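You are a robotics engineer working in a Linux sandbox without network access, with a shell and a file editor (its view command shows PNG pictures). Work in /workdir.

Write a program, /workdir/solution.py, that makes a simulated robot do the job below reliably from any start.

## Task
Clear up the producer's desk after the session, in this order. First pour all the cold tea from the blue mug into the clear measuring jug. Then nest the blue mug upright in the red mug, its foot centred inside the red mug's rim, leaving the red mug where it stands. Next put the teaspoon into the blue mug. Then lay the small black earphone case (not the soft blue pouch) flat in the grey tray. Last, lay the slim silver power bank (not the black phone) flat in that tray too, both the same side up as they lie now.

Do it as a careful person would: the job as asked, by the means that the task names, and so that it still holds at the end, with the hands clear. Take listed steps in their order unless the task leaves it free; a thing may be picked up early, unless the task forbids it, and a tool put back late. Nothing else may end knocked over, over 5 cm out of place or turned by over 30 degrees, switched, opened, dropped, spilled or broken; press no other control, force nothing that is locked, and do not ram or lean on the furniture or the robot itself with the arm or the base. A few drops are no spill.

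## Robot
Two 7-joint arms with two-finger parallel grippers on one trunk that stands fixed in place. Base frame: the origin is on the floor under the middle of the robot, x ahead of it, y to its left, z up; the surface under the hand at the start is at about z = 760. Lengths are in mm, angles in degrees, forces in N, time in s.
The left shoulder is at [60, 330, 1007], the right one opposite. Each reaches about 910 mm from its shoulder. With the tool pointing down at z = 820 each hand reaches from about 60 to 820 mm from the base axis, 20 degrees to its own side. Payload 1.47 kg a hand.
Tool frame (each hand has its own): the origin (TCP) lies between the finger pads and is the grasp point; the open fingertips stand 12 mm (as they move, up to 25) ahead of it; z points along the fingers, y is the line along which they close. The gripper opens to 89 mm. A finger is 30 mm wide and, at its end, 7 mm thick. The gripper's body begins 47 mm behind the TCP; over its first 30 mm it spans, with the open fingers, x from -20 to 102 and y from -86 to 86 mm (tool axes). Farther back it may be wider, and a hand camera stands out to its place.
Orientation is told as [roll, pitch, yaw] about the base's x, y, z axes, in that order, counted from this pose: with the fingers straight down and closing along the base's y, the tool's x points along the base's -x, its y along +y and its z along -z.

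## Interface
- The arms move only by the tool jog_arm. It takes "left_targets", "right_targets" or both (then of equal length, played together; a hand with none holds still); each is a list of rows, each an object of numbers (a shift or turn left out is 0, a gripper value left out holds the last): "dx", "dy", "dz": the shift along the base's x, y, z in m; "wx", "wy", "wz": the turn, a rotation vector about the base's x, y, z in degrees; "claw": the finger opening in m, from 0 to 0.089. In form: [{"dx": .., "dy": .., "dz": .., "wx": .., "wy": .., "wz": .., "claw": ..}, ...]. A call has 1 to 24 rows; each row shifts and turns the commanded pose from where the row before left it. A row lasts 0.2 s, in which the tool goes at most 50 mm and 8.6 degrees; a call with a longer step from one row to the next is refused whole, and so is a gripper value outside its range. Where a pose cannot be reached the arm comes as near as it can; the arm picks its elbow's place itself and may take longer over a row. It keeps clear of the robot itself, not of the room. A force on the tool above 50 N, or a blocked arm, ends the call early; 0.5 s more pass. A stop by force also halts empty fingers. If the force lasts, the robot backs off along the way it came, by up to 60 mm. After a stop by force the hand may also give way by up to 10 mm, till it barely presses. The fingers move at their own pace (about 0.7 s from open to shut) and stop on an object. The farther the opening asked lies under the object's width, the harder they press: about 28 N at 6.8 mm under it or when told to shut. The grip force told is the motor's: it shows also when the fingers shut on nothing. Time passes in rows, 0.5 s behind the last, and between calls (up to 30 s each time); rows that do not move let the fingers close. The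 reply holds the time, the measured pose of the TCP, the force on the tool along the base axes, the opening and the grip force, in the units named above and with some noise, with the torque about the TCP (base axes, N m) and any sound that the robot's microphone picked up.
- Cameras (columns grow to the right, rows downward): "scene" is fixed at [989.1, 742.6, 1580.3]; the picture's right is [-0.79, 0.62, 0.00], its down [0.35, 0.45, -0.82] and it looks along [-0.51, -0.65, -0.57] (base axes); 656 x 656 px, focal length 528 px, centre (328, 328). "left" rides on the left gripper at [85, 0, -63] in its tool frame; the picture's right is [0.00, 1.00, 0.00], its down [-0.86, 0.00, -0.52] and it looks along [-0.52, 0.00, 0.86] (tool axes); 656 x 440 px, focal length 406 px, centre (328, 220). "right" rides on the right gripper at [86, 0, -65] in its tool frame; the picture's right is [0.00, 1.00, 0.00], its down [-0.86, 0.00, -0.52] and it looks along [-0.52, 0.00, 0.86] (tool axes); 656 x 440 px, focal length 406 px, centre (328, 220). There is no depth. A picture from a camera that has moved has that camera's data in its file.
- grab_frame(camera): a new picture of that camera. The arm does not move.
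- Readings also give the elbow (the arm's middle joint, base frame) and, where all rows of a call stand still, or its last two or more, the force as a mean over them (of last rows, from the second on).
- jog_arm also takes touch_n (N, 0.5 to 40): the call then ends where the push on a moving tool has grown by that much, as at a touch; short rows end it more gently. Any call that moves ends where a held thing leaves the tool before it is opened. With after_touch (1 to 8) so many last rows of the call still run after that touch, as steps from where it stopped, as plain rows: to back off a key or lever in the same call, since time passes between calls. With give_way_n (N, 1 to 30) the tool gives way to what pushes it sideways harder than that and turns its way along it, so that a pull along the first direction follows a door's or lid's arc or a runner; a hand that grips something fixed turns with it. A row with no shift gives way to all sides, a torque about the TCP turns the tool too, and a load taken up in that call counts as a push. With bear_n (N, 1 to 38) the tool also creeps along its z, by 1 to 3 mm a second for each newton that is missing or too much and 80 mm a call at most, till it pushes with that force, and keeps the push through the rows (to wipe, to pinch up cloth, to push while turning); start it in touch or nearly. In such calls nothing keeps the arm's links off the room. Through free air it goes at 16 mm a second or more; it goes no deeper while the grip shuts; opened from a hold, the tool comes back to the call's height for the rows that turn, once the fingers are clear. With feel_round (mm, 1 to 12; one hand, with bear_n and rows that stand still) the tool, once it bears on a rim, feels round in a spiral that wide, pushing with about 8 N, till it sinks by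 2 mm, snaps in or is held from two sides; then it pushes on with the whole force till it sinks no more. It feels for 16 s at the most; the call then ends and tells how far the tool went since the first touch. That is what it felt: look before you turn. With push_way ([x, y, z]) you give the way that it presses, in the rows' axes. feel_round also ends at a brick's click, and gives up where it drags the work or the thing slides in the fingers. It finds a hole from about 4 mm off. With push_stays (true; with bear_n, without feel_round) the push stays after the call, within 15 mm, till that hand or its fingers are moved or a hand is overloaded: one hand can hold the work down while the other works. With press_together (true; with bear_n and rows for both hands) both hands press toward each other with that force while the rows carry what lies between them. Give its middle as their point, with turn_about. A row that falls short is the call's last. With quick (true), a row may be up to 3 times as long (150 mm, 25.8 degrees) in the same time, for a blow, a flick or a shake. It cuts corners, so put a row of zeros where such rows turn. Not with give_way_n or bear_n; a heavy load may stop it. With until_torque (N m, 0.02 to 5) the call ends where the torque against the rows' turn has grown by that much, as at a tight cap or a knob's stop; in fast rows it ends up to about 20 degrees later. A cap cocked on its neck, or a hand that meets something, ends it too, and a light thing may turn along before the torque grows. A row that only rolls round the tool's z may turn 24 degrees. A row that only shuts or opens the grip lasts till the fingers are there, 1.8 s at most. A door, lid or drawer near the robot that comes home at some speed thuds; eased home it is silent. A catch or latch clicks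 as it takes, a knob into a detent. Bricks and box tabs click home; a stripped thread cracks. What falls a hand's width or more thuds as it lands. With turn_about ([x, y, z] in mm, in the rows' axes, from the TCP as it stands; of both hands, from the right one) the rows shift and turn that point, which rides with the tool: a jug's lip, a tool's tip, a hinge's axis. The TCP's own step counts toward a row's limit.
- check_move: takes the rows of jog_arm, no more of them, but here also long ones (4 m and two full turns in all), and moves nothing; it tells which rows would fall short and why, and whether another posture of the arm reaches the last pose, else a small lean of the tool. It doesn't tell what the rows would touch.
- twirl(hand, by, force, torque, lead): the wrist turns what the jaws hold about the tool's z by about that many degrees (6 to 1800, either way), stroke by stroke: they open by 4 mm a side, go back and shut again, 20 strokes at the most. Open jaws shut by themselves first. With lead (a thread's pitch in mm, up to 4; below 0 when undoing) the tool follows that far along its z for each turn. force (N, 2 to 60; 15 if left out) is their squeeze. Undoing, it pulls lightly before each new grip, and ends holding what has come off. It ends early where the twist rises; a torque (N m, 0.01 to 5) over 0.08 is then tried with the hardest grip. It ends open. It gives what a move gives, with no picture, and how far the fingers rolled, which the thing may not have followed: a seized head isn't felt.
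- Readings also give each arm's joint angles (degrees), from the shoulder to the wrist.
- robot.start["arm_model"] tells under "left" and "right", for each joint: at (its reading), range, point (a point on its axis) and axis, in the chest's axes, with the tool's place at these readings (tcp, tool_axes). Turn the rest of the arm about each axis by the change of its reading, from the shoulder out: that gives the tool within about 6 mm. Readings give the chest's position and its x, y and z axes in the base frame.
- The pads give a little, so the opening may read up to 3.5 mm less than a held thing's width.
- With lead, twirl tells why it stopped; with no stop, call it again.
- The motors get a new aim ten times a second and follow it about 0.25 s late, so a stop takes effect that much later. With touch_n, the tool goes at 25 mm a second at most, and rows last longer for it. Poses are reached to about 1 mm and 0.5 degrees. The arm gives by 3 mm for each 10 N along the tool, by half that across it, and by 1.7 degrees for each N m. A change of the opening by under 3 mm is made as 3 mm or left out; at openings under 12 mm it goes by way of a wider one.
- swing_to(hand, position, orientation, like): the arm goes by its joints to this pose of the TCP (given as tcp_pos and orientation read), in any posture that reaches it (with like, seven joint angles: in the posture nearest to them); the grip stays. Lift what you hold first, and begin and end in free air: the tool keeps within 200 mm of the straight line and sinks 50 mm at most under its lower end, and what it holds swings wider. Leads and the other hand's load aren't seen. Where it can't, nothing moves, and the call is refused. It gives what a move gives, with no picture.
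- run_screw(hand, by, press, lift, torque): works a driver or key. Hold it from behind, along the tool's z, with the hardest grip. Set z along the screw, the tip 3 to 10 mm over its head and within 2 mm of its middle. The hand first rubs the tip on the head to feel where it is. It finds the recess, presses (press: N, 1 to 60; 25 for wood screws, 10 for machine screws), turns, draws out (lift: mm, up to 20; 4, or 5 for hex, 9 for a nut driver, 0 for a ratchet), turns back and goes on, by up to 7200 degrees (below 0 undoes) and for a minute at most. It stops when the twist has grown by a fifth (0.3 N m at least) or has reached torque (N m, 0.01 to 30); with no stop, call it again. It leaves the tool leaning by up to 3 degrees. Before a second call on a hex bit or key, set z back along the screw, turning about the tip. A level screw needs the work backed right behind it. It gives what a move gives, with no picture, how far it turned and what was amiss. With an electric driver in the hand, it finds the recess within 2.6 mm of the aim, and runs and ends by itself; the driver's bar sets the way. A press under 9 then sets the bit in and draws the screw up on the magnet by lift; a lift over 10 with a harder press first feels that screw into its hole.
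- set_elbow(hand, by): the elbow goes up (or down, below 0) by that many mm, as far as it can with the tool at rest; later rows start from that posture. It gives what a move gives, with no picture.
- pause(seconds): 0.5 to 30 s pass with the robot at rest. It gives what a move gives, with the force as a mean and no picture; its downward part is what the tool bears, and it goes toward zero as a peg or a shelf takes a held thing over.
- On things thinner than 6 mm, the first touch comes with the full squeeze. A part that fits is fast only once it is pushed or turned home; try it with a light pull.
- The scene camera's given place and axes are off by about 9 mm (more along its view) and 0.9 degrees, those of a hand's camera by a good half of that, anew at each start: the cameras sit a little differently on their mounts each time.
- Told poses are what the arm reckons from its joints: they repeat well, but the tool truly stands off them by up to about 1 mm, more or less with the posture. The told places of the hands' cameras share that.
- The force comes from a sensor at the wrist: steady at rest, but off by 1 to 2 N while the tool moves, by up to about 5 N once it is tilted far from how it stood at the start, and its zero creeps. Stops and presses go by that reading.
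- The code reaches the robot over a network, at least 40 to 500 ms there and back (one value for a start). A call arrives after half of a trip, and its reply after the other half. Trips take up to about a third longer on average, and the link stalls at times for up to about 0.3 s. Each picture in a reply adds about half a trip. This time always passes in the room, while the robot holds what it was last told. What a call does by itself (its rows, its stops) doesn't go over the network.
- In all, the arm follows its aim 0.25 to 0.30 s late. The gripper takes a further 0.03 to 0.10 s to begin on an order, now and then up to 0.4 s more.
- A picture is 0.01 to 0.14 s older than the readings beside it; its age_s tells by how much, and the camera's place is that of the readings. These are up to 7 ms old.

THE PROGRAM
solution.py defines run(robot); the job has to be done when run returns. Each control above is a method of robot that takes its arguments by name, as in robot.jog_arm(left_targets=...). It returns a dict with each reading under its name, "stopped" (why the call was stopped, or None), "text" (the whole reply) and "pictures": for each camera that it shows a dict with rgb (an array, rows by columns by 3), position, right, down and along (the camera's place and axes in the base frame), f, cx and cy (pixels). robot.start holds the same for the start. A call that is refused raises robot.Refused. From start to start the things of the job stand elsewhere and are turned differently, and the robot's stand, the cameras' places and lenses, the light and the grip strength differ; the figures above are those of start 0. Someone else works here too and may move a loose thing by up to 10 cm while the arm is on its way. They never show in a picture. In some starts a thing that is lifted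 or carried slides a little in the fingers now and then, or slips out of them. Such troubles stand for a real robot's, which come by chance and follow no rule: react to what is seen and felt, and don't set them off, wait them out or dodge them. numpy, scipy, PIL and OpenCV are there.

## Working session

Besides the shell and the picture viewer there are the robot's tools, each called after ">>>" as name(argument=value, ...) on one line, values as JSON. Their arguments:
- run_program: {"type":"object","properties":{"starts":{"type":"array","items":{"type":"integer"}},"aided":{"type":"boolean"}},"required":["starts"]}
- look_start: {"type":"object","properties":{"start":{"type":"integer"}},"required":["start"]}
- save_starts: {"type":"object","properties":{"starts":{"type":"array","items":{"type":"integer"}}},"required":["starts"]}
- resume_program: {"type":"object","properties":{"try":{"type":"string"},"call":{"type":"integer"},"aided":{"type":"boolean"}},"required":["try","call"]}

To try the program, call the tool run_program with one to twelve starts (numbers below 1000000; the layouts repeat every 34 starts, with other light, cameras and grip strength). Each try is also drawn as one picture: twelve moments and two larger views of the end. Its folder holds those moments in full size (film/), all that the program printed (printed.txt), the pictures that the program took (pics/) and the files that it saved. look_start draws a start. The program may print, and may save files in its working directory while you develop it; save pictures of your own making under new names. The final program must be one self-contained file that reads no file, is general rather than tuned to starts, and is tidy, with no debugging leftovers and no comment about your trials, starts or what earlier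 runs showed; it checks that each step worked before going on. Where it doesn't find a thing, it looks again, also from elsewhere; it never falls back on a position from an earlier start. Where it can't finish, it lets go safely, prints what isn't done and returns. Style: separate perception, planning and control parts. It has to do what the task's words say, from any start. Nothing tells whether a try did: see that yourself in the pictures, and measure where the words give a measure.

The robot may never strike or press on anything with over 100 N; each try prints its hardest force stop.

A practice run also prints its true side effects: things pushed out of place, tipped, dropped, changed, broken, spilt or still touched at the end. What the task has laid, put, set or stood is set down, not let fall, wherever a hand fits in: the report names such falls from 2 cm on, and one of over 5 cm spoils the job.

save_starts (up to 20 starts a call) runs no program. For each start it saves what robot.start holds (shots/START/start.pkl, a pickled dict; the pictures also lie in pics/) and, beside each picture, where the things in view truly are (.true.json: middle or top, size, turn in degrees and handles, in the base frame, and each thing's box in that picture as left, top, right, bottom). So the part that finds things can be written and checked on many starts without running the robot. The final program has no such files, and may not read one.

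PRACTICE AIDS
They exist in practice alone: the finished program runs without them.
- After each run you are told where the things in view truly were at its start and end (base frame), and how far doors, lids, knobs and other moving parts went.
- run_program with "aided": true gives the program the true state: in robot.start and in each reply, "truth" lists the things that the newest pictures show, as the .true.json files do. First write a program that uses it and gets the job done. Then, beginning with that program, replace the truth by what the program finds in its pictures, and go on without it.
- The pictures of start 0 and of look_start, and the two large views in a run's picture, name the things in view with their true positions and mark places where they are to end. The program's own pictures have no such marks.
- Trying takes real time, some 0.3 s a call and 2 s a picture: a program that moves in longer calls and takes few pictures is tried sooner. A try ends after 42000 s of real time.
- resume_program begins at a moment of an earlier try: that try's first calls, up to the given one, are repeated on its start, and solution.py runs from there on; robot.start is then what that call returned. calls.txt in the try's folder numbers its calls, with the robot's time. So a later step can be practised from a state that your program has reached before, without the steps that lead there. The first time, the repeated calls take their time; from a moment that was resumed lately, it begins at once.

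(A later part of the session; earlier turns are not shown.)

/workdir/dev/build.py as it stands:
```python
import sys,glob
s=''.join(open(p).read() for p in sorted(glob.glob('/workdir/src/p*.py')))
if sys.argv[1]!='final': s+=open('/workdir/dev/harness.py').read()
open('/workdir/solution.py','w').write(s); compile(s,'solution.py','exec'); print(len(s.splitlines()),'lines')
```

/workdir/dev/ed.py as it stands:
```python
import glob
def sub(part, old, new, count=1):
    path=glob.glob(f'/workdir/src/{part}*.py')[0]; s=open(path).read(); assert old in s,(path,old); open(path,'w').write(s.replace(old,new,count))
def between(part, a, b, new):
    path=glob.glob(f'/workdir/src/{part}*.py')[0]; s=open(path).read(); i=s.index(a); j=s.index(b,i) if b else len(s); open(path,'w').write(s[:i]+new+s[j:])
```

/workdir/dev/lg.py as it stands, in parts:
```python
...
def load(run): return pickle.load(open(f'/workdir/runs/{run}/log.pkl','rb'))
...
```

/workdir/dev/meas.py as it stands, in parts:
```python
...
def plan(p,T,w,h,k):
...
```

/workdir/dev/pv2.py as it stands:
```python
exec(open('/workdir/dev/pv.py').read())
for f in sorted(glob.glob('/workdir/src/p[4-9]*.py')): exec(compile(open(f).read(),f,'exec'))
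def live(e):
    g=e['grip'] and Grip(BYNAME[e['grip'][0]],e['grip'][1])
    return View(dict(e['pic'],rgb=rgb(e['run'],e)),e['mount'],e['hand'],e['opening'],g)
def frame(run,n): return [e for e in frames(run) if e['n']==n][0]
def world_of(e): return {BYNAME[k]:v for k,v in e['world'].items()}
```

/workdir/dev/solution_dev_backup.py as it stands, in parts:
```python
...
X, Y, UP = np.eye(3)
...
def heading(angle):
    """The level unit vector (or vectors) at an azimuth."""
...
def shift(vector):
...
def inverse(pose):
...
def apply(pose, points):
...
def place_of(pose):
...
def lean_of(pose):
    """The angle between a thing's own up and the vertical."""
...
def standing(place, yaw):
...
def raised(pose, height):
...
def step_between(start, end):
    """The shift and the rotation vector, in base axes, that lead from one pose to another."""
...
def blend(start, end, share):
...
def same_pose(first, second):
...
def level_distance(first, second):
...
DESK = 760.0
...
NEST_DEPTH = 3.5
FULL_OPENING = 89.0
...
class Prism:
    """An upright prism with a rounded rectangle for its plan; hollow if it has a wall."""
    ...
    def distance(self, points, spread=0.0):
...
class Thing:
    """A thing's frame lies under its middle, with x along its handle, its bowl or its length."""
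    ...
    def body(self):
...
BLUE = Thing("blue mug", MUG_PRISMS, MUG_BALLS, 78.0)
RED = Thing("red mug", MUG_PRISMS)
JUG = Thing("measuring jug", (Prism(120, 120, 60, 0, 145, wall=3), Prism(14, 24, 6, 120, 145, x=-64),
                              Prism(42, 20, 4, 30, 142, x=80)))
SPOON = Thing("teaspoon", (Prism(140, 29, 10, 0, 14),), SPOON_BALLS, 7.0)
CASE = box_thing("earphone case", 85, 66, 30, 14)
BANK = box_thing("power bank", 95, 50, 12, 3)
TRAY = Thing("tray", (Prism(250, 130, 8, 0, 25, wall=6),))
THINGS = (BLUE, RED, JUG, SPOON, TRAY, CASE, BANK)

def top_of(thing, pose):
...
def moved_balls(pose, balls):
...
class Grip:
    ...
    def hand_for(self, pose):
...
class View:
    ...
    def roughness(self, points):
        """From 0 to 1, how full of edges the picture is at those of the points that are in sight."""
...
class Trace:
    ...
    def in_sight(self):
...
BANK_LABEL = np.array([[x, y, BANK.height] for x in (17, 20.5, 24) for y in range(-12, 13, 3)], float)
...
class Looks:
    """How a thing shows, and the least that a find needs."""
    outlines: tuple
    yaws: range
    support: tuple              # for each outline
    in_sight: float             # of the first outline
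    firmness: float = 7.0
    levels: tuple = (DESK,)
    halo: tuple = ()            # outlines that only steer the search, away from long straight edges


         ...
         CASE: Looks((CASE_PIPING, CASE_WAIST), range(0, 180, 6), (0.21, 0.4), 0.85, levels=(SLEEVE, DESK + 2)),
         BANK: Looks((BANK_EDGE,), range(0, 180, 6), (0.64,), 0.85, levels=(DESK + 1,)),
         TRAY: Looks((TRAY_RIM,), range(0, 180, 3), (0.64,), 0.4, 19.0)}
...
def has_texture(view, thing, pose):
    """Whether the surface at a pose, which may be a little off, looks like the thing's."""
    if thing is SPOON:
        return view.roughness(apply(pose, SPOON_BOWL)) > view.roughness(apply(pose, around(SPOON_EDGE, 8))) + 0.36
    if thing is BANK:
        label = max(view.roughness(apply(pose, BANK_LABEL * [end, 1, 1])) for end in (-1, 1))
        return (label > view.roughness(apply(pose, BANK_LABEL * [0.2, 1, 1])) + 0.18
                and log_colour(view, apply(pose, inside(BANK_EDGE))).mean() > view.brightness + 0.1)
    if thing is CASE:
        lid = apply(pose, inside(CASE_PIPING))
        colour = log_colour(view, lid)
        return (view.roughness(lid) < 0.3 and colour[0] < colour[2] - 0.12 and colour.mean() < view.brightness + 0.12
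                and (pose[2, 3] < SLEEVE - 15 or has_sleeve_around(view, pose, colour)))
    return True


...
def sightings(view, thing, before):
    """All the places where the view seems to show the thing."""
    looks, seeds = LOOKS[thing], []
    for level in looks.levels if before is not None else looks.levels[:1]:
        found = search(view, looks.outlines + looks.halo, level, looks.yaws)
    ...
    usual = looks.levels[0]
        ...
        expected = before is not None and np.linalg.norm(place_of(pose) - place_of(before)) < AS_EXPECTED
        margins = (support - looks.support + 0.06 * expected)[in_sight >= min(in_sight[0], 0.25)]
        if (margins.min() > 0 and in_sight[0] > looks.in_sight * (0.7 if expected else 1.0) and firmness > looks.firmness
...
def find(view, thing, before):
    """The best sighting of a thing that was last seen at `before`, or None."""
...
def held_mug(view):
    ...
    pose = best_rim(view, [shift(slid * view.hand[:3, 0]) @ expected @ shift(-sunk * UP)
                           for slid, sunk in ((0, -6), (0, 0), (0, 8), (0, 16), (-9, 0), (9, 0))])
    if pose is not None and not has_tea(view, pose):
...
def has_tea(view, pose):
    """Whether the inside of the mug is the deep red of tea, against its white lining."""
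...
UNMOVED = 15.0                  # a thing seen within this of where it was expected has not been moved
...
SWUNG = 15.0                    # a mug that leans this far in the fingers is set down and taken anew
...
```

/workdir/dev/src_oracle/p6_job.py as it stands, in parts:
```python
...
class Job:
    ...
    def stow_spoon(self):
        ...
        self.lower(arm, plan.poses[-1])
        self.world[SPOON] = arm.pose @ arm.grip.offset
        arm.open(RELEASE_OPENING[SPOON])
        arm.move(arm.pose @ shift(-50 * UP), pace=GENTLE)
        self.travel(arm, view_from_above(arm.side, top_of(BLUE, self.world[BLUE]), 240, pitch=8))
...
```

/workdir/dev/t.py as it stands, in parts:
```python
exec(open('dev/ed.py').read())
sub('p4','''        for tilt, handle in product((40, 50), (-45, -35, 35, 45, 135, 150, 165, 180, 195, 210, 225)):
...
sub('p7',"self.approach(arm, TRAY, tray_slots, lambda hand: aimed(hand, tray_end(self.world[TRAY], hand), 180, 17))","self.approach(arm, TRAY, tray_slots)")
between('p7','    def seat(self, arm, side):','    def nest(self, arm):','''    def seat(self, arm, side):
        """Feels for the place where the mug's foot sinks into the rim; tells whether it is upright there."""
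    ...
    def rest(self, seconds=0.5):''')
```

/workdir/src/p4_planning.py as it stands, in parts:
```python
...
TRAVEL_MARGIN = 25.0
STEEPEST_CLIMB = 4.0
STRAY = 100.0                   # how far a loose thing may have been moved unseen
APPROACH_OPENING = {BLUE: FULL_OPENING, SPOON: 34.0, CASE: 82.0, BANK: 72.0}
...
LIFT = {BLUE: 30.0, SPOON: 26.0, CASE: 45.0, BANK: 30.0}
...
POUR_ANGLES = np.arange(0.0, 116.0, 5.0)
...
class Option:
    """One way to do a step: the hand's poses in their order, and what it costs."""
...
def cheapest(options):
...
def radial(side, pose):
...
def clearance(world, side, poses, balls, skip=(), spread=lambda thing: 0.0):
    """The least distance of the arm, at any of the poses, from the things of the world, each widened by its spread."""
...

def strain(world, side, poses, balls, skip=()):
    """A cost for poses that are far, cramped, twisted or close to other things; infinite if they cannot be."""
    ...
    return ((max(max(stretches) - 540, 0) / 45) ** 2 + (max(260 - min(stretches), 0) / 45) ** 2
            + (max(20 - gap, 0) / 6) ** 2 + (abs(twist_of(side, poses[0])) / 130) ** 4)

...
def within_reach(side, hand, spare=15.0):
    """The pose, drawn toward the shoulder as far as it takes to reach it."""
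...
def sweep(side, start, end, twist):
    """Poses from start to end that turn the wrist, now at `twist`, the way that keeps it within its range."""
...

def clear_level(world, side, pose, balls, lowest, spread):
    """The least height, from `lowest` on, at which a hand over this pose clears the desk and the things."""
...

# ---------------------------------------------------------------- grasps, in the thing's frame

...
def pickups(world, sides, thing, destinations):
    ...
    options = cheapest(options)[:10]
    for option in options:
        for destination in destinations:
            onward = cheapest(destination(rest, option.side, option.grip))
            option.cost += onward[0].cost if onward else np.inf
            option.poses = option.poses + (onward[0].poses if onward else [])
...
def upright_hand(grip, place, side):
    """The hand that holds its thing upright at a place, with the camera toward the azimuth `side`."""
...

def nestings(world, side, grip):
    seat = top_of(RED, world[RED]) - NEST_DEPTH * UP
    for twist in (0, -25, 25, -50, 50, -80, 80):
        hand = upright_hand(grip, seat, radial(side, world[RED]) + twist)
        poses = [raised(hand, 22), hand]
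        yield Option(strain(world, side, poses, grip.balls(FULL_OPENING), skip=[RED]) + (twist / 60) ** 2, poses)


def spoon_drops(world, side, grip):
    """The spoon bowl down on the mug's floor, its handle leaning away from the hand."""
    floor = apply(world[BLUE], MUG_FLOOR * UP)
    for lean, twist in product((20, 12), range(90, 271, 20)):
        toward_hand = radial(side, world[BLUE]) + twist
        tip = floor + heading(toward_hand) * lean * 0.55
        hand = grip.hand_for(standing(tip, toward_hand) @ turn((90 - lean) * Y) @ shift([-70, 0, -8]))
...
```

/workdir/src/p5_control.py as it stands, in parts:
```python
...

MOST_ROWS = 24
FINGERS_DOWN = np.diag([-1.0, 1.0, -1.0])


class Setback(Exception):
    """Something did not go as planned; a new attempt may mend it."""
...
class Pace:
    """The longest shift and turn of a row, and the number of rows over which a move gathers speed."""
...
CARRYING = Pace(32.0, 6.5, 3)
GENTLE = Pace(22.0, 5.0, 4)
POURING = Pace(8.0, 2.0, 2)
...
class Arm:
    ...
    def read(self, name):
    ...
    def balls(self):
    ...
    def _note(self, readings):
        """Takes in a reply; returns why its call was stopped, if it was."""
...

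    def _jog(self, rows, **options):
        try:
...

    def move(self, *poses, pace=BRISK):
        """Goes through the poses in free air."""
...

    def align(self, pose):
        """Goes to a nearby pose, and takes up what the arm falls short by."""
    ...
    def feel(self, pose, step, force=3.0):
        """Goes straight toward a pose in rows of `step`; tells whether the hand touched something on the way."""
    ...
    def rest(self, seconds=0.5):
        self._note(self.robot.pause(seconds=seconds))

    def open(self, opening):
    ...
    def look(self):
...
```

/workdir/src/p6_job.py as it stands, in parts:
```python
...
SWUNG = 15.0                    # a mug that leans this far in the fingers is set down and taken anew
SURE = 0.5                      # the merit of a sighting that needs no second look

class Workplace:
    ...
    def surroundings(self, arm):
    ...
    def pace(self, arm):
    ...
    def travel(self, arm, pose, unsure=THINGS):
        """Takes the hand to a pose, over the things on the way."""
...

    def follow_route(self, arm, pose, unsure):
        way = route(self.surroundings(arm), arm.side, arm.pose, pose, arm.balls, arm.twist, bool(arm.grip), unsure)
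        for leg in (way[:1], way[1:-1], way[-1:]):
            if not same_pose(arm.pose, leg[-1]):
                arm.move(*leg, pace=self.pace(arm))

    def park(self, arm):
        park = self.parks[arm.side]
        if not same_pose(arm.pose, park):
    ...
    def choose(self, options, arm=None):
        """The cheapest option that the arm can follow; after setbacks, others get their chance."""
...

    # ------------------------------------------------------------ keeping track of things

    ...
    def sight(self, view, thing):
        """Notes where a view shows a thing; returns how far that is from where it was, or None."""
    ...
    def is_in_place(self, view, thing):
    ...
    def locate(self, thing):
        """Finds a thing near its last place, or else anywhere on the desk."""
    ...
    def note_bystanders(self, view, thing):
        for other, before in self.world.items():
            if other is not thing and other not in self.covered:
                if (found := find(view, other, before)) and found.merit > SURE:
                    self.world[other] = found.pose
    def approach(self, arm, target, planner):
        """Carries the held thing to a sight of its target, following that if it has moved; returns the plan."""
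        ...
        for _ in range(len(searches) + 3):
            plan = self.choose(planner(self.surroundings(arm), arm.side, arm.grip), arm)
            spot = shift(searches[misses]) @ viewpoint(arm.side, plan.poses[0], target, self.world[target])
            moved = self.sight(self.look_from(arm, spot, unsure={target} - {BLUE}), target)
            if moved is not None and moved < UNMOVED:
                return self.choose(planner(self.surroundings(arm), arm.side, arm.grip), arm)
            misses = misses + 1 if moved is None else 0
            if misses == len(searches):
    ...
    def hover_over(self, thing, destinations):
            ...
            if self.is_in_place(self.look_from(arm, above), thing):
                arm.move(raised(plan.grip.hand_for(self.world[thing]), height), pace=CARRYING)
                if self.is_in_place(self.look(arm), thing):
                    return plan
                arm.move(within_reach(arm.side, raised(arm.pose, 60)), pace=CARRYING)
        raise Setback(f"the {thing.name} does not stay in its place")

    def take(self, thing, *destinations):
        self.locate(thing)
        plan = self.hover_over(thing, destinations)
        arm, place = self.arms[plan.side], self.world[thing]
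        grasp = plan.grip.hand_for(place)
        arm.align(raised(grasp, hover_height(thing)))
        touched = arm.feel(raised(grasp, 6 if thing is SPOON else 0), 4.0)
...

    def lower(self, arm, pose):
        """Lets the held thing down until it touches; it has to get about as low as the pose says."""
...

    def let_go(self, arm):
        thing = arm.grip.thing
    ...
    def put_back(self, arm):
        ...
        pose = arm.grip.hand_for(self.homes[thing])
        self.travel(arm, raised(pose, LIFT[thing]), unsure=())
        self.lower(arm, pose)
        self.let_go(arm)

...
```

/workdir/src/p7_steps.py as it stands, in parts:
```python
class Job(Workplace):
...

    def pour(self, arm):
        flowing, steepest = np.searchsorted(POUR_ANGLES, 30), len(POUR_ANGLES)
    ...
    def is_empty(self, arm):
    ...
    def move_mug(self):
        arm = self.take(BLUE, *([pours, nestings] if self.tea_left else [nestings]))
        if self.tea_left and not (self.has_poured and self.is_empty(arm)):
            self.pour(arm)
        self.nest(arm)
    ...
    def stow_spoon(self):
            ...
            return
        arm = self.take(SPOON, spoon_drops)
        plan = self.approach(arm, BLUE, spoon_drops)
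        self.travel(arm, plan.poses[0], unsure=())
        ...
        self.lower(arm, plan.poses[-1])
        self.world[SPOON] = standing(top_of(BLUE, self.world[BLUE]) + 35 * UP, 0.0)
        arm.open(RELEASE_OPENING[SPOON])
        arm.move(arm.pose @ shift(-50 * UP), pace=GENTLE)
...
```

```bash
cd /workdir; export OMP_NUM_THREADS=1; python - <<'E'
import sys; sys.path.insert(0,'dev')
from lg import *
for e in load('020_start33'):
    if e['name']=='check_move' and (150<e['n']<162 or 215<e['n']<250):
        rows=e['kw']['right_targets'] if 'right_targets' in e['kw'] else e['kw']['left_targets']
        print(e['n'],len(rows),'wz',round(sum(r['wz'] for r in rows)),e['r']['text'][:330])
E
python dev/lg.py c 020_start33 216 256 | cut -c1-110
```

```text
152 4 wz -140 every row is in reach
157 4 wz 123 right hand would fall short: row 1, 2 (row 1: the arm is stretched; short by 14.0 mm and 21.0 degrees; another posture of the arm reaches the last pose)
158 4 wz 142 right hand would fall short: row 1, 2 (row 1: the arm is stretched; short by 13.0 mm and 21.0 degrees; another posture of the arm reaches the last pose)
159 5 wz -147 right hand would fall short: row 2, 3 (row 2: the arm is stretched; short by 37.0 mm and 58.0 degrees; another posture of the arm reaches the last pose)
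160 4 wz 122 right hand would fall short: row 1, 2 (row 1: the arm is stretched; short by 16.0 mm and 24.0 degrees; another posture of the arm reaches the last pose)
161 4 wz 141 right hand would fall short: row 1, 2 (row 1: the arm is stretched; short by 14.0 mm and 23.0 degrees; another posture of the arm reaches the last pose)
222 9 wz 15 every row is in reach
239 5 wz -161 every row is in reach
245 3 wz 29 every row is in reach
216 jog r 5 350.9 [421.6, -297.7, 834.5] J [-38, -20, 51, 160, 36, 21, -23] el 1294 F [0.2, -0.7, -1.1] g 21.8
217 jog r 4 352.5 [421.5, -297.6, 942.5] J [-36, -38, 40, 152, 33, 48, -22] el 1262 F [0.3, -0.3, -0.6] g 22.1
218 jog r 8 354.8 [530.5, -349.2, 1179.6] J [-46, -29, 32, 116, 24, 59, -18] el 1284 F [0.5, -0.4, -0.5] g 22.
219 jog r 6 356.7 [406.9, -299.0, 1053.7] J [-30, -58, 27, 153, 38, 54, -29] el 1201 F [-0.1, -0.5, -0.5] g 22
220 pau r 0 357.8 [406.8, -299.2, 1053.4] J [-30, -58, 27, 153, 38, 54, -29] el 1201 F [0.13, -0.51, -0.61] g 
223 jog r 1 360.1 [406.8, -299.2, 1053.4] J [-30, -58, 27, 153, 38, 54, -29] el 1201 F [0.16, -0.53, -0.61] g 
224 jog r 13 363.4 [414.5, -297.9, 969.8] J [-14, -24, 13, 140, 15, 63, -103] el 1295 F [0.2, -0.1, -0.7] g 33
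225 jog r 13 366.7 [421.3, -296.9, 885.1] J [5, -24, 1, 160, -1, 28, -175] el 1297 F [0.0, -0.4, -0.8] g 33.9 
226 pau r 0 367.8 [421.3, -296.8, 885.1] J [5, -24, 1, 160, -1, 28, -175] el 1297 F [0.25, -0.42, -0.59] g 33.
228 jog r 4 369.9 [424.1, -297.1, 825.6] J [10, -12, -6, 162, -7, 15, -171] el 1305 F [0.2, -0.1, -0.6] g 33.6
229 pau r 0 371.0 [424.0, -297.1, 825.9] J [10, -12, -6, 162, -7, 15, -171] el 1304 F [0.17, -0.27, -0.59] g 3
231 jog r 1 372.4 [425.3, -297.0, 824.5] J [11, -11, -7, 162, -7, 15, -172] el 1305 F [0.5, -0.4, -0.5] g 33.9
232 jog r 1 373.3 [425.2, -297.5, 825.7] J [10, -12, -6, 162, -8, 14, -170] el 1305 F [0.1, -0.3, -0.7] g 33.9
233 jog r 8 375.6 [424.4, -297.5, 794.4] J [10, -4, -6, 163, -9, 7, -170] el 1303 F [0.5, -0.2, -1.0] g 33.9 
234 jog r 12 378.0 [425.2, -297.6, 787.6] J [10, -2, -7, 162, -7, 5, -172] el 1302 F [0.3, -0.6, -0.6] g 33.6 
235 jog r 1 378.9 [425.1, -297.7, 788.7] J [10, -3, -7, 162, -7, 6, -172] el 1302 F [0.2, -0.4, -0.6] g 33.9 
236 jog r 1 380.1 [425.1, -297.7, 788.7] J [10, -3, -7, 162, -7, 6, -172] el 1302 F [0.26, -0.44, -0.63] g 8.0
237 pau r 0 381.2 [425.1, -297.7, 788.7] J [10, -3, -7, 162, -7, 6, -172] el 1302 F [0.26, -0.45, -0.61] g 8.0
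238 jog r 3 382.5 [424.9, -297.6, 815.1] J [11, -9, -7, 162, -7, 12, -172] el 1305 F [0.2, -0.5, -1.0] g 8.0 
240 jog r 17 386.8 [567.4, -294.5, 845.7] J [6, 16, -5, 119, 15, 45, -103] el 1275 F [0.2, -0.5, -1.0] g 8.0 
241 jog r 17 390.9 [704.6, -292.3, 977.2] J [17, 16, -15, 109, 15, 26, -16] el 1276 F [0.2, -0.5, -0.8] g 8.0 
242 jog r 5 392.6 [703.3, -292.1, 1046.9] J [18, 11, -16, 102, 11, 36, -12] el 1284 F [0.4, -0.8, -0.8] g 8.0 
243 pau r 0 393.7 [703.3, -292.1, 1046.6] J [18, 11, -16, 102, 11, 36, -12] el 1284 F [0.36, -0.79, -0.85] g 8
246 jog r 8 396.7 [778.9, -225.0, 1070.6] J [-1, 23, 6, 90, 57, 30, -76] el 1258 F [-0.1, -1.1, -0.7] g 8.0 
247 jog r 1 397.6 [778.6, -224.4, 1063.8] J [-1, 23, 6, 91, 58, 30, -77] el 1256 F [0.1, -0.9, -0.8] g 8.0 
248 jog r 15 401.2 [778.6, -225.1, 1004.0] J [-1, 27, 7, 93, 67, 27, -87] el 1246 F [0.0, -0.7, -0.4] g 8.0 
249 jog r 10 403.9 [779.0, -225.1, 964.1] J [-2, 30, 9, 94, 72, 25, -95] el 1236 F [0.0, -0.9, -0.7] g 8.0 
250 jog r 19 407.7 [778.8, -225.2, 950.1] J [-3, 31, 10, 94, 74, 24, -97] el 1232 F [0.0, -0.7, -0.9] g 8.0 T
251 jog r 1 408.8 [778.9, -224.7, 951.6] J [-3, 31, 10, 94, 74, 24, -97] el 1232 F [-0.02, -0.71, -0.62] g 22.
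252 jog r 6 410.7 [746.4, -250.4, 979.4] J [-6, 22, 9, 102, 74, 27, -98] el 1258 F [0.0, -0.8, -0.7] g 22.4 
253 jog r 3 412.0 [746.3, -250.2, 1052.3] J [-4, 17, 6, 100, 63, 31, -84] el 1272 F [0.3, -0.6, -0.6] g 22.4 
254 jog r 6 413.9 [705.1, -237.2, 1086.3] J [20, 11, -13, 96, 4, 41, -2] el 1284 F [0.3, -0.7, -0.9] g 22.4 
255 pau r 0 415.1 [705.0, -236.9, 1086.0] J [20, 11, -13, 96, 4, 42, -3] el 1284 F [0.25, -0.71, -0.89] g 22.4
```

```bash
cd /workdir; export OMP_NUM_THREADS=1; grep -c "miss held" runs/01[3-5]*/printed.txt runs/020*/printed.txt | grep -v ":0"; python dev/track.py 020_start28 mug 60 92 | cut -c1-170; python dev/lg.py c 020_start28 62 70 | cut -c1-150; cat dev/slides.py; cat dev/evalheld.py; python dev/lg.py s 020_start28 55 95
```

```text
runs/020_start28/printed.txt:1
60 jog 1 120.6 [ 433.7 -403.8  890.4] rel [-61.3   0.1  57.4] tilt 0 yaw -128.0 [760.0, 855.0] gap 88.8 0.1 Tq [42.4 93.7 -3.9] 
61 jog 1 121.5 [ 433.3 -404.7  891.8] rel [-61.6  -1.   58.9] tilt 0 yaw -128.0 [760.0, 855.0] gap 88.8 0.2 Tq [ 25.7 185.3  -3.2] 
62 jog 17 125.5 [ 433.3 -404.2  825. ] rel [-18.6  -0.2   7.9] tilt 0 yaw -128.0 [760.0, 855.0] gap 88.8 0.0 Tq [ 42.1 114.6 -17.2] 
63 jog 1 126.5 [ 433.  -404.   825.2] rel [-18.1   0.2   7.3] tilt 0 yaw -129.0 [760.0, 855.0] gap 77.6 28.0 Tq [174.9 110.1  67. ] 
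64 pau 0 127.6 [ 433.1 -404.2  825.2] rel [-18.6   0.7   6.9] tilt 0 yaw -129.0 [760.0, 855.0] gap 77.6 28.1 Tq [134.2 149.6  46. ] 
65 jog 4 129.3 [ 434.1 -405.8  856.5] rel [-36.1   0.4  33. ] tilt 0 yaw -131.0 [760.0, 856.0] gap 78.0 28.0 Tq [-22.4 153.6 -31.9] 
67 jog 10 132.2 [ 433.1 -404.6  999. ] rel [-36.5   0.6  33.4] tilt 0 yaw -131.0 [902.0, 998.0] gap 78.0 28.0 Tq [ 77.3 102.2 -14. ] 
68 jog 18 136.7 [ 460.5 -239.5 1000. ] rel [-36.    0.9  37.7] tilt 4 yaw 156.0 [896.0, 1000.0] gap 78.0 27.7 Tq [137.1 -14.   -2.5] 
69 jog 8 138.9 [ 459.9 -238.3 1100.1] rel [-36.3   1.3  37.6] tilt 4 yaw 156.0 [996.0, 1100.0] gap 78.0 27.7 Tq [124.3 -32.4  -0.2] 
70 pau 0 140.0 [ 459.8 -238.2 1099.8] rel [-36.    1.3  37.4] tilt 4 yaw 156.0 [995.0, 1100.0] gap 78.0 28.2 Tq [138.4 -58.7  -1.6] 
73 jog 8 143.2 [ 459.9 -238.5 1004.9] rel [-36.2   1.   37.3] tilt 4 yaw 156.0 [901.0, 1005.0] gap 78.0 27.6 Tq [118.7 -72.7  -5.1] 
74 jog 10 145.9 [ 598.9 -244.8 1005.5] rel [-36.5   0.6  37.8] tilt 4 yaw 141.0 [901.0, 1005.0] gap 78.0 27.6 Tq [121.4 -62.1  -1.6] 
75 pau 0 147.0 [ 598.6 -244.6 1005.4] rel [-36.8   1.2  37.5] tilt 4 yaw 141.0 [901.0, 1005.0] gap 78.0 27.5 Tq [100.4 -85.3  -6.2] 
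77 jog 13 150.6 [ 598.8 -234.9 1010.5] rel [-36.    1.4  37.8] tilt 27 yaw 143.0 [894.0, 1039.0] gap 78.0 27.4 Tq [ 82.3 -47.7 -43. ] 
78 jog 23 156.0 [ 599.3 -248.   992.2] rel [-36.1   0.9  37.8] tilt 69 yaw 163.0 [898.0, 1058.0] gap 78.0 28.2 Tq [-14.1  37.3 -81.9] 
79 jog 23 161.2 [ 601.4 -282.3 1023.7] rel [-36.    1.3  37.7] tilt 112 yaw -161.0 [966.0, 1128.0] gap 78.0 27.6 Tq [ -82.6 -141.4  -64. ] 
80 pau 0 164.8 [ 601.3 -282.  1023.7] rel [-35.8   1.1  37.5] tilt 112 yaw -161.0 [966.0, 1128.0] gap 78.0 27.8 Tq [ -46.9 -151.2  -58.5] 
81 jog 15 168.5 [ 598.2 -240.5 1030.1] rel [-16.3   1.4  60.2] tilt 39 yaw 130.0 [916.0, 1053.0] gap 78.0 27.7 Tq [ 42.9  -2.  -16. ] 
82 jog 15 172.1 [ 598.5 -244.6 1005.1] rel [-16.8   1.6  59.2] tilt 36 yaw 141.0 [875.0, 1022.0] gap 78.0 27.8 Tq [115.3 -61.5   5.3] 
83 pau 0 173.2 [ 598.6 -244.6 1005.1] rel [-16.8   1.7  59.2] tilt 36 yaw 141.0 [875.0, 1022.0] gap 78.0 28.1 Tq [ 98.1 -62.9   3.9] 
85 jog 7 176.0 [ 598.9 -244.8 1074.9] rel [-16.8   1.1  60.1] tilt 36 yaw 141.0 [945.0, 1092.0] gap 78.0 27.6 Tq [ 131.3 -167.7   -8.2] 
86 pau 0 177.1 [ 598.8 -244.8 1074.8] rel [-16.7   1.1  60.1] tilt 36 yaw 141.0 [945.0, 1092.0] gap 78.0 28.0 Tq [ 111.3 -147.3    1.3] 
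88 jog 5 180.0 [ 598.8 -244.8 1038.6] rel [-17.2   1.7  59.4] tilt 36 yaw 141.0 [909.0, 1055.0] gap 78.0 28.3 Tq [ 114.  -169.1   -9.5] 
89 jog 14 183.4 [ 506.2 -333.9 1039.2] rel [-21.    0.1  58.7] tilt 16 yaw -169.0 [915.0, 1039.0] gap 78.0 28.3 Tq [ 57.4 -21.4 -18.6] 
90 jog 14 186.9 [ 437.9 -400.6  895.5] rel [-20.9   0.3  58.4] tilt 4 yaw -132.0 [782.0, 886.0] gap 78.0 28.1 Tq [ 34.5  79.7 -12.6] 
91 jog 6 188.7 [ 438.  -400.3  874.9] rel [-20.4   0.3  58.9] tilt 4 yaw -131.0 [762.0, 865.0] gap 78.0 28.3 Tq [ 70.1  89.  -16.1] 
92 jog 19 190.7 [ 438.  -400.3  869.8] rel [-20.4   0.3  58.8] tilt 4 yaw -131.0 [757.0, 860.0] gap 78.0 28.1 Tq [ 55.9 -18.2 -18.6] T
62 jog r 17 125.5 [433.3, -404.2, 825.0] J [55, -20, -81, 154, 46, 26, -118] el 1284 F [-0.1, -0.5, -0.7] g 88.8 
63 jog r 1 126.5 [433.0, -404.0, 825.2] J [55, -20, -81, 154, 46, 26, -118] el 1285 F [-0.98, 0.26, -0.04] g 77.6 
64 pau r 0 127.6 [433.1, -404.2, 825.2] J [55, -20, -81, 154, 46, 26, -118] el 1285 F [-1.12, 0.45, -0.11] g 77.6 
65 jog r 4 129.3 [434.1, -405.8, 856.5] J [40, -22, -67, 155, 39, 30, -110] el 1286 F [1.8, -1.2, 0.2] g 78.0 
67 jog r 10 132.2 [433.1, -404.6, 999.0] J [15, -35, -40, 147, 20, 49, -82] el 1269 F [0.2, -0.6, -4.6] g 78.0 
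68 jog r 18 136.7 [460.5, -239.5, 1000.0] J [-31, -48, 53, 153, 18, 30, 32] el 1226 F [-0.2, -1.0, -4.2] g 78.0 
69 jog r 8 138.9 [459.9, -238.3, 1100.1] J [-31, -51, 43, 140, 15, 46, 27] el 1220 F [-0.2, -0.7, -3.8] g 78.0 
70 pau r 0 140.0 [459.8, -238.2, 1099.8] J [-31, -51, 43, 140, 15, 46, 27] el 1220 F [-0.18, -0.74, -3.93] g 78.0 
import sys,glob; sys.path.insert(0,'dev')
from lg import *
from scipy.spatial.transform import Rotation as Rot
np.set_printoptions(precision=0,suppress=True,linewidth=200)
W={'mug':78,'teaspoon':7,'earphone case':66,'slim power bank':50}
for d in sorted(sum((glob.glob(f'runs/{p}*') for p in sys.argv[1:]),[])):
    run=d.split('/')[1]
    try: L=[e for e in load(run) if e['name'] in('jog_arm','pause')]
    except Exception: continue
    for a,b in zip(L,L[1:]):
        for s in('left','right'):
            if a['r'][s+'_finger_force']<10 or any('claw' in row for row in b['kw'].get(s+'_targets',[])): continue
            nm=[n for n,w in W.items() if abs(w-a['r'][s+'_finger_gap'])<4.5]
            if not nm: continue
            def rel(e):
                r=e['r']; T=[t for t in r.get('truth') or [] if t['name']==nm[0] and 'centre' in t]
                if not T: return None
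                R=Rot.from_euler('xyz',r[s+'_orientation'],degrees=True).as_matrix()@np.diag([-1,1,-1]); p=np.array(r[s+'_tcp_pos'])
                return R.T@(T[0]['centre']-p),R,T[0],p
            A,B=rel(a),rel(b)
            if A and B and np.linalg.norm(A[0]-B[0])>3.5:
                print(run,b['n'],nm[0][-6:],'/'.join(b.get('stack',[])[-2:]),'d',B[1]@(B[0]-A[0]),'tilt',A[2]['tilt'],B[2]['tilt'],'foot',A[2]['foot_top_z'][0],B[2]['foot_top_z'][0],'hand',B[3]-A[3],'gap',b['r'][s+'_finger_gap'],'LEFT' if b['r']['stopped'] and 'left the' in b['r']['stopped'] else '')
exec(open('/workdir/dev/pv2.py').read())
ims=[]; errs=[]; ts=[]
runs=[d.split('/')[-2] for d in sorted(glob.glob('/workdir/runs/*/log.pkl'))]; runs=[r for r in runs if r[:3]>=sys.argv[2] and r[:3] not in('013','014')][int(sys.argv[1])::2]
for run in runs:
  for e in frames(run):
    if e['grip'] and e['grip'][0]=='blue mug' and 'blue mug' in e['true']:
        v=live(e) if run[:3]>'010' else view_of(e)
        t0=time.time(); p=held_mug(v); ts.append(time.time()-t0); T,tl=e['true']['blue mug']
        d=None if p is None else (apply(p,[19,0,47.3])-apply(T,[19,0,47.3])).round(1)
        if p is None or abs(lean_of(p)-tl)>1.6 or tl>9 or np.linalg.norm(d)>5:
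            print(run[4:],e['n'],e['stack'][-1],'true',tl,'est',None if p is None else round(lean_of(p),1),d)
            if len(ims)<6 and e['n'] not in (84,88,92,96,108,112,116,121,129):
                im=disp(v); p is None or draw(im,v,p,[MUG_RIM,MUG_BOTTOM]); ims.append(cv2.resize(im,None,fx=.6,fy=.6,interpolation=cv2.INTER_AREA))
print(len(ts),'frames, %.1f s each'%np.mean(ts))
if ims: cv2.imwrite(f'/workdir/dev/v{sys.argv[1]}.png',mont(ims,3))
```

View /workdir/dev/v.png

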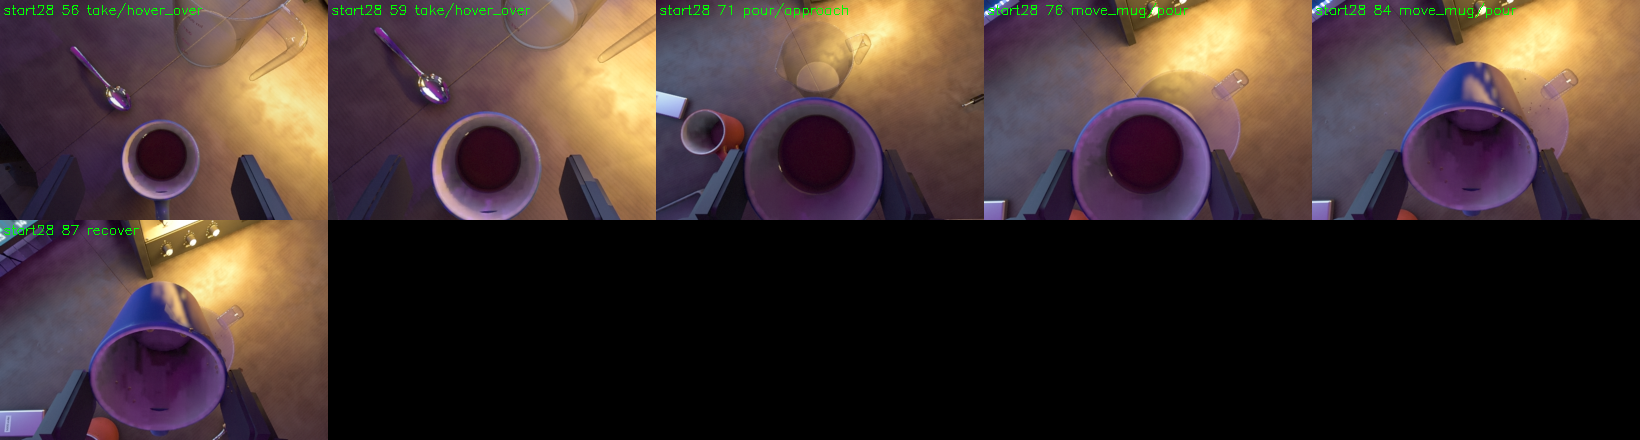

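```bash
cd /workdir; export OMP_NUM_THREADS=1; cp -r src dev/src_020; python - <<'E'
exec(open('dev/ed.py').read())
# things
sub('p2','''THINGS = (BLUE,''','''SPOON_HANDLE = Thing("teaspoon's handle", (Prism(110, 110, 55, 0, 48),))    # wherever it may stand out of the mug
THINGS = (BLUE,''')
# planning
sub('p4','''STEEPEST_CLIMB = 4.0
''','''CEILING = DESK + 265.0           # all the things lie well below this
STEEPEST_CLIMB = 4.0
''')
sub('p4','''CEILING = DESK + 265.0           #''','''CEILING = DESK + 265.0          #''')
sub('p4','''def strain(world''','''def crowding(gap):
    return (max(20 - gap, 0) / 6) ** 2


def strain(world''')
sub('p4','''            + (max(20 - gap, 0) / 6) ** 2 + (abs''','''            + crowding(gap) + (abs''')
between('p4','def clear_level','# ---------------------------------------------------------------- grasps','''def at_level(side, pose, level):
    return within_reach(side, raised(pose, level - pose[2, 3]), spare=0.0)


def clear_level(world, side, pose, balls, lowest, spread):
    """The least height, from `lowest` on, above which a hand over this pose clears the desk and the things."""
    cloud = moved_balls(pose, balls)
    hang = pose[2, 3] - (cloud[:, 2] - cloud[:, 3]).min()
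    lowest = max(lowest, DESK + TRAVEL_MARGIN + hang)
    for level in np.arange(lowest, CEILING + hang, 12.0)[::-1]:
        if clearance(world, side, [at_level(side, pose, level)], balls, spread=spread) < TRAVEL_MARGIN:
            return level + 12.0
    return lowest


def climb(world, side, start, level, balls):
    """The way from a pose up to a level; it swerves where the straight one would come close to something."""
    rises = np.linspace(0, level - start[2, 3], int(abs(level - start[2, 3]) // 15) + 2)[1:]
    options = []
    for swerve in (np.zeros(3), *heading(np.arange(0, 360, 45))):
        poses = [at_level(side, shift(min(rise, 60) * swerve) @ start, start[2, 3] + rise) for rise in rises]
        poses.append(at_level(side, start, level))
        options.append(Option(crowding(clearance(world, side, poses, balls)) + 3 * swerve.any(), poses))
        if options[0].cost < 3:
            break
    return cheapest(options)[0]


def route(world, side, start, end, balls, twist, loaded, unsure):
    """The legs of a way up, over the things and down. It passes over the unsure ones wherever they may have gone,
    and keeps a load low as long as it can."""
    way = sweep(side, start, end, twist)
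    count = int(np.linalg.norm(place_of(end) - place_of(start)) / (len(way) - 1) // 25) + 4
    way = [blend(a, b, share) for a, b in zip(way, way[1:]) for share in np.arange(count) / count] + [end]
    levels = np.array([clear_level(world, side, pose, balls, min(start[2, 3], end[2, 3]),
                                   lambda thing: STRAY if thing in unsure else 10.0) for pose in way])
    if loaded:
        run = np.linspace(0, level_distance(start, end), len(way))
        levels = np.max(levels - STEEPEST_CLIMB * np.abs(run - run[:, None]), axis=1)
        levels = np.minimum(np.maximum.accumulate(levels), np.maximum.accumulate(levels[::-1])[::-1])
    else:
        levels = np.maximum(levels.max(), [pose[2, 3] for pose in way])
    levels[[0, -1]] = np.maximum(levels[[0, -1]], [start[2, 3], end[2, 3]])
    return (climb(world, side, start, levels[0], balls).poses,
            [at_level(side, pose, level) for pose, level in zip(way[1:], levels[1:])],
            climb(world, side, end, levels[-1], balls).poses[-2::-1] + [end])


''')
sub('p4','''    for option in options:
        for destination in destinations:''','''    for option in options:
        lifted = raised(option.poses[-1], LIFT[thing])
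        option.cost += climb(rest, option.side, lifted, CEILING, option.grip.balls()).cost
        for destination in destinations:''')
between('p4','def nestings','def spoon_drops','''def nestings(world, side, grip):
    """The mug on the red one's rim, with its handle away from the things that are still to be taken."""
    seat = top_of(RED, world[RED]) - NEST_DEPTH * UP
    for twist in (0, -25, 25, -50, 50, -80, 80):
        hand = upright_hand(grip, seat, radial(side, world[RED]) + twist)
        poses = [raised(hand, 22), hand]
        handle = apply(hand @ grip.offset, 70 * X)
        room = min(thing.body.distance(apply(inverse(world[thing]), handle) * [1, 1, 0])
                   for thing in (SPOON, CASE, BANK))
        cost = strain(world, side, poses, grip.balls(FULL_OPENING), skip=[RED])
        yield Option(cost + (twist / 60) ** 2 + (max(80 - room, 0) / 25) ** 2, poses)


''')
# control
between('p5','    def _jog','    def move','''    def _call(self, control, **arguments):
        try:
            return self._note(control(**arguments))
        except self.robot.Refused as refusal:
            raise Setback(f"a move was refused: {refusal}") from refusal

    def _jog(self, rows, **options):
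        return self._call(self.robot.jog_arm, **{f"{self.side}_targets": rows}, **options)

''')
sub('p5','''    def align(self''','''    def cruise(self, poses, pace):
        """Goes a long way in stages, and brings the elbow back up after those in which it has rolled aside."""
        stage = []
        for pose in poses:
            stage.append(pose)
            if pose is poses[-1] or np.linalg.norm(step_between(self.pose, pose)[1]) > STAGE_TURN:
                self.move(*stage, pace=pace)
                stage = []
                if abs(self.read("joint angles")[2]) > 30:
                    self._call(self.robot.set_elbow, hand=self.side, by=200)

    def align(self''')
sub('p5','''MOST_ROWS = 24
''','''MOST_ROWS = 24
STAGE_TURN = 55.0
''')
sub('p5','''        self._note(self.robot.pause(seconds=seconds))''','''        self._call(self.robot.pause, seconds=seconds)''')
# workplace
between('p6','    def follow_route','    def park(','''    def follow_route(self, arm, pose, unsure):
        if same_pose(arm.pose, pose):
            return
        for leg in route(self.surroundings(arm), arm.side, arm.pose, pose, arm.balls, arm.twist, bool(arm.grip), unsure):
            if not same_pose(arm.pose, leg[-1]):
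                arm.cruise(leg, self.pace(arm))

''')
sub('p6','''                arm.move(raised(plan.grip.hand_for(self.world[thing]), height), pace=CARRYING)
                if self.is_in_place(self.look(arm), thing):
                    return plan
                arm.move(within_reach(arm.side, raised(arm.pose, 60)), pace=CARRYING)
''','''                self.travel(arm, raised(plan.grip.hand_for(self.world[thing]), height), unsure=())
                if self.is_in_place(self.look(arm), thing):
                    return plan
''')
sub('p6','''    def take(self, thing, *destinations):
        self.locate(thing)''','''    def take(self, thing, *destinations):
        """Lifts a thing, with a grasp that suits what is to be done with it; returns the arm that holds it."""
        for arm in self.arms.values():
            if arm.grip and arm.grip.thing is thing:
                return arm
        self.locate(thing)''')
between('p6','    def lower','    def let_go','''    def lower(self, arm, pose, slack=18.0):
        """Lets the held thing down until it touches, which has to be within `slack` above the pose."""
        arm.align(raised(pose, min(arm.pose[2, 3] - pose[2, 3], 60)))
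        touched = arm.feel(raised(pose, 10), 4.0) or arm.feel(raised(pose, -12), 1.2)
        if not touched or arm.pose[2, 3] > pose[2, 3] + slack:
            raise Setback(f"the {arm.grip.thing.name} did not come to rest as expected")

''')
sub('p6','''        self.travel(arm, raised(pose, LIFT[thing]), unsure=())
        self.lower(arm, pose)
''','''        self.travel(arm, raised(pose, 45), unsure=())
        self.lower(arm, pose, slack=45.0)
''')
sub('p6','''SURE = 0.5 ''','''SHALLOW = 16.0                  # and so is one whose rim has slid down to within this of the pads' middle
SURE = 0.5 ''')
# steps
between('p7','    def pour(self','    def seat','''    def check_hold(self, arm):
        """Makes sure that the mug sits well between the pads; returns the view that shows it."""
        view = self.look(arm)
        mug = view.hand @ arm.grip.offset
        if lean_of(mug) > SWUNG:
            raise Setback("the blue mug has swung in the fingers")
        if top_of(BLUE, mug)[2] < view.hand[2, 3] + SHALLOW:
            raise Setback("the blue mug has slid in the fingers")
        return view

    def pour(self, arm):
        flowing, steepest = np.searchsorted(POUR_ANGLES, 30), len(POUR_ANGLES)
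        for _ in range(3):
            self.travel(arm, self.approach(arm, JUG, pours).poses[0], unsure=())
            if (self.sight(self.check_hold(arm), JUG) or 0.0) > UNMOVED:
                continue
            poses = self.plan_for(arm, pours).poses
            self.travel(arm, poses[0], unsure=())
            arm.move(*poses[1:flowing + 1], pace=Pace(12.0, 3.0, 3))
            arm.move(*poses[flowing + 1:steepest], pace=POURING)
            arm.rest(3.0)
            arm.move(*poses[steepest:], pace=GENTLE)
            self.has_poured = True
            self.note_tea(self.check_hold(arm))
            if not self.tea_left:
                return
        raise Setback("there is still tea in the blue mug")

    def note_tea(self, view):
        self.tea_left = not self.has_poured or has_tea(view, view.hand @ view.grip.offset)

''')
sub('p7','''        if self.tea_left and not (self.has_poured and self.is_empty(arm)):
            self.pour(arm)''','''        view = self.check_hold(arm)
        if self.tea_left:
            self.note_tea(view)
        if self.tea_left:
            self.pour(arm)''')
sub('p6','''    # ------------------------------------------------------------ keeping track''','''    def plan_for(self, arm, planner):
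        return self.choose(planner(self.surroundings(arm), arm.side, arm.grip), arm)

    # ------------------------------------------------------------ keeping track''')
sub('p6','''            plan = self.choose(planner(self.surroundings(arm), arm.side, arm.grip), arm)
''','''            plan = self.plan_for(arm, planner)
''')
sub('p6','''                return self.choose(planner(self.surroundings(arm), arm.side, arm.grip), arm)
''','''                return self.plan_for(arm, planner)
''')
sub('p7','''        arm = self.take(SPOON, spoon_drops)
''','''        self.world.pop(SPOON_HANDLE, None)
        arm = self.take(SPOON, spoon_drops)
''')
sub('p7','''        self.world[SPOON] = standing(top_of(BLUE, self.world[BLUE]) + 35 * UP, 0.0)
''','''        self.world[SPOON] = arm.pose @ arm.grip.offset
        self.world[SPOON_HANDLE] = shift(top_of(BLUE, self.world[BLUE]))
''')
sub('p6','''        for other, before in self.world.items():
            if other is not thing and other not in self.covered:
                if (found := find(view, other, before)) and found.merit > SURE:''','''        for other in THINGS:
            if other is not thing and other in self.world and other not in self.covered:
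                if (found := find(view, other, self.world[other])) and found.merit > SURE:''')
# perception
sub('p3b','((0, -6), (0, 0), (0, 8), (0, 16), (-9, 0), (9, 0))','((0, -6), (0, 0), (0, 8), (0, 16), (0, 25), (0, 34), (-9, 0), (9, 0))')
sub('p3b','''        label = max(view.roughness(apply(pose, BANK_LABEL * [end, 1, 1])) for end in (-1, 1))
        return (label > view.roughness(apply(pose, BANK_LABEL * [0.2, 1, 1])) + 0.18
''','''        first, middle, last = (view.roughness(apply(pose, BANK_LABEL * [along, 1, 1])) for along in (-1, 0.2, 1))
        return (max(first, last) > min(first, middle, last) + 0.18
''')
sub('p3b','''margins = (support - looks.support + 0.06 * expected)[in_sight >= min(in_sight[0], 0.25)]''','''margins = (support - looks.support + looks.leeway * expected)[in_sight >= min(in_sight[0], 0.25)]''')
sub('p3b','''    levels: tuple = (DESK,)
''','''    leeway: float = 0.06        # how much less support will do where the thing is expected
    levels: tuple = (DESK,)
''')
sub('p3b','''0.85, levels=(DESK + 1,))''','''0.85, leeway=0.18, levels=(DESK + 1,))''')
E
python dev/build.py dev; cat dev/evalfind.py; cat dev/pv.py
```

```text
1931 lines
exec(open('/workdir/dev/data.py').read())
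part=int(sys.argv[1]); only=[t for t in THINGS if len(sys.argv)<3 or any(k in t.name for k in sys.argv[2].split(','))]
rng=np.random.default_rng(0); out=[]
_search=search
for e in dataset(RUNS[part::2]):
    v=view_of(e); K=truth_of(e); cache={}
    def search(view,ol,level,yaws):
        k=(id(ol[0]),level)
        if k not in cache: cache[k]=_search(view,ol,level,yaws)
        return cache[k]
    for t in only:
        if e['grip'] and e['grip'][0]==t.name: continue
        p,tl=K.get(t.name,(None,0)); vis=visible(v,t,p) if p is not None else 0
        if t is RED and 'blue mug' in K and K['blue mug'][0][2,3]>800: vis=0
        for mode in 'ABC' if vis>.1 else 'A':
            W={} if mode=='A' else {t:shift((3 if mode=='B' else rng.uniform(20,100))*heading(rng.uniform(0,360)))@p@turn(rng.normal()*(1 if mode=='B' else 8)*UP)}
            LAST.clear(); q=find(v,t,W.get(t)); q=q and q.pose; l=[x for x in LAST if q is not None and level_distance(x[0],q)<1e-6] or [x for x in LAST if p is not None and level_distance(x[0],p)<6]
            out.append(dict(run=e['run'],n=e['n'],stack=e['stack'],thing=t.name,mode=mode,true=p,tilt=tl,vis=vis,pose=q,info=max(l,key=lambda x:x[2]) if l else None,scale=v.scale_at(place_of(p)) if p is not None else 0))
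pickle.dump(out,open(f'/workdir/dev/ev{part}.pkl','wb'))
import sys,glob,os,time; sys.path.insert(0,'/workdir/dev')
from lg import *
for f in sorted(glob.glob('/workdir/src/p[123]*.py')): exec(compile(open(f).read(),f,'exec'))
np.set_printoptions(precision=2,suppress=True,linewidth=170)
BYNAME={t.name:t for t in THINGS}
RUNS=['009_start0','009_start1']+[f'010_start{s}' for s in range(2,14)]
MOUNTS=pickle.load(open('/workdir/dev/mounts.pkl','rb')) if os.path.exists('/workdir/dev/mounts.pkl') else {}
def view_of(e,cal=True):
    g=e['grip'] and Grip(BYNAME[e['grip'][0]],e['grip'][1])
    return View(dict(e['pic'],rgb=rgb(e['run'],e)),MOUNTS.get((e['run'],e['side']),np.eye(4)) if cal else None,e['hand'],e['opening'],g)
def disp(v,g=.65): return np.ascontiguousarray((255*(v.rgb[:,:,::-1]/255.)**g).astype(np.uint8))
def draw(im,v,pose,outlines,col=(0,255,0),k=1):
    for o in outlines:
        for p in v.project(apply(pose,o.points)):
            if np.abs(p).max()<3000: cv2.circle(im,tuple(np.round(((p+.5)*k-.5)*16).astype(int)),8,col,-1,cv2.LINE_AA,4)
def some(run,cap=45): return frames(run)[:cap]
```

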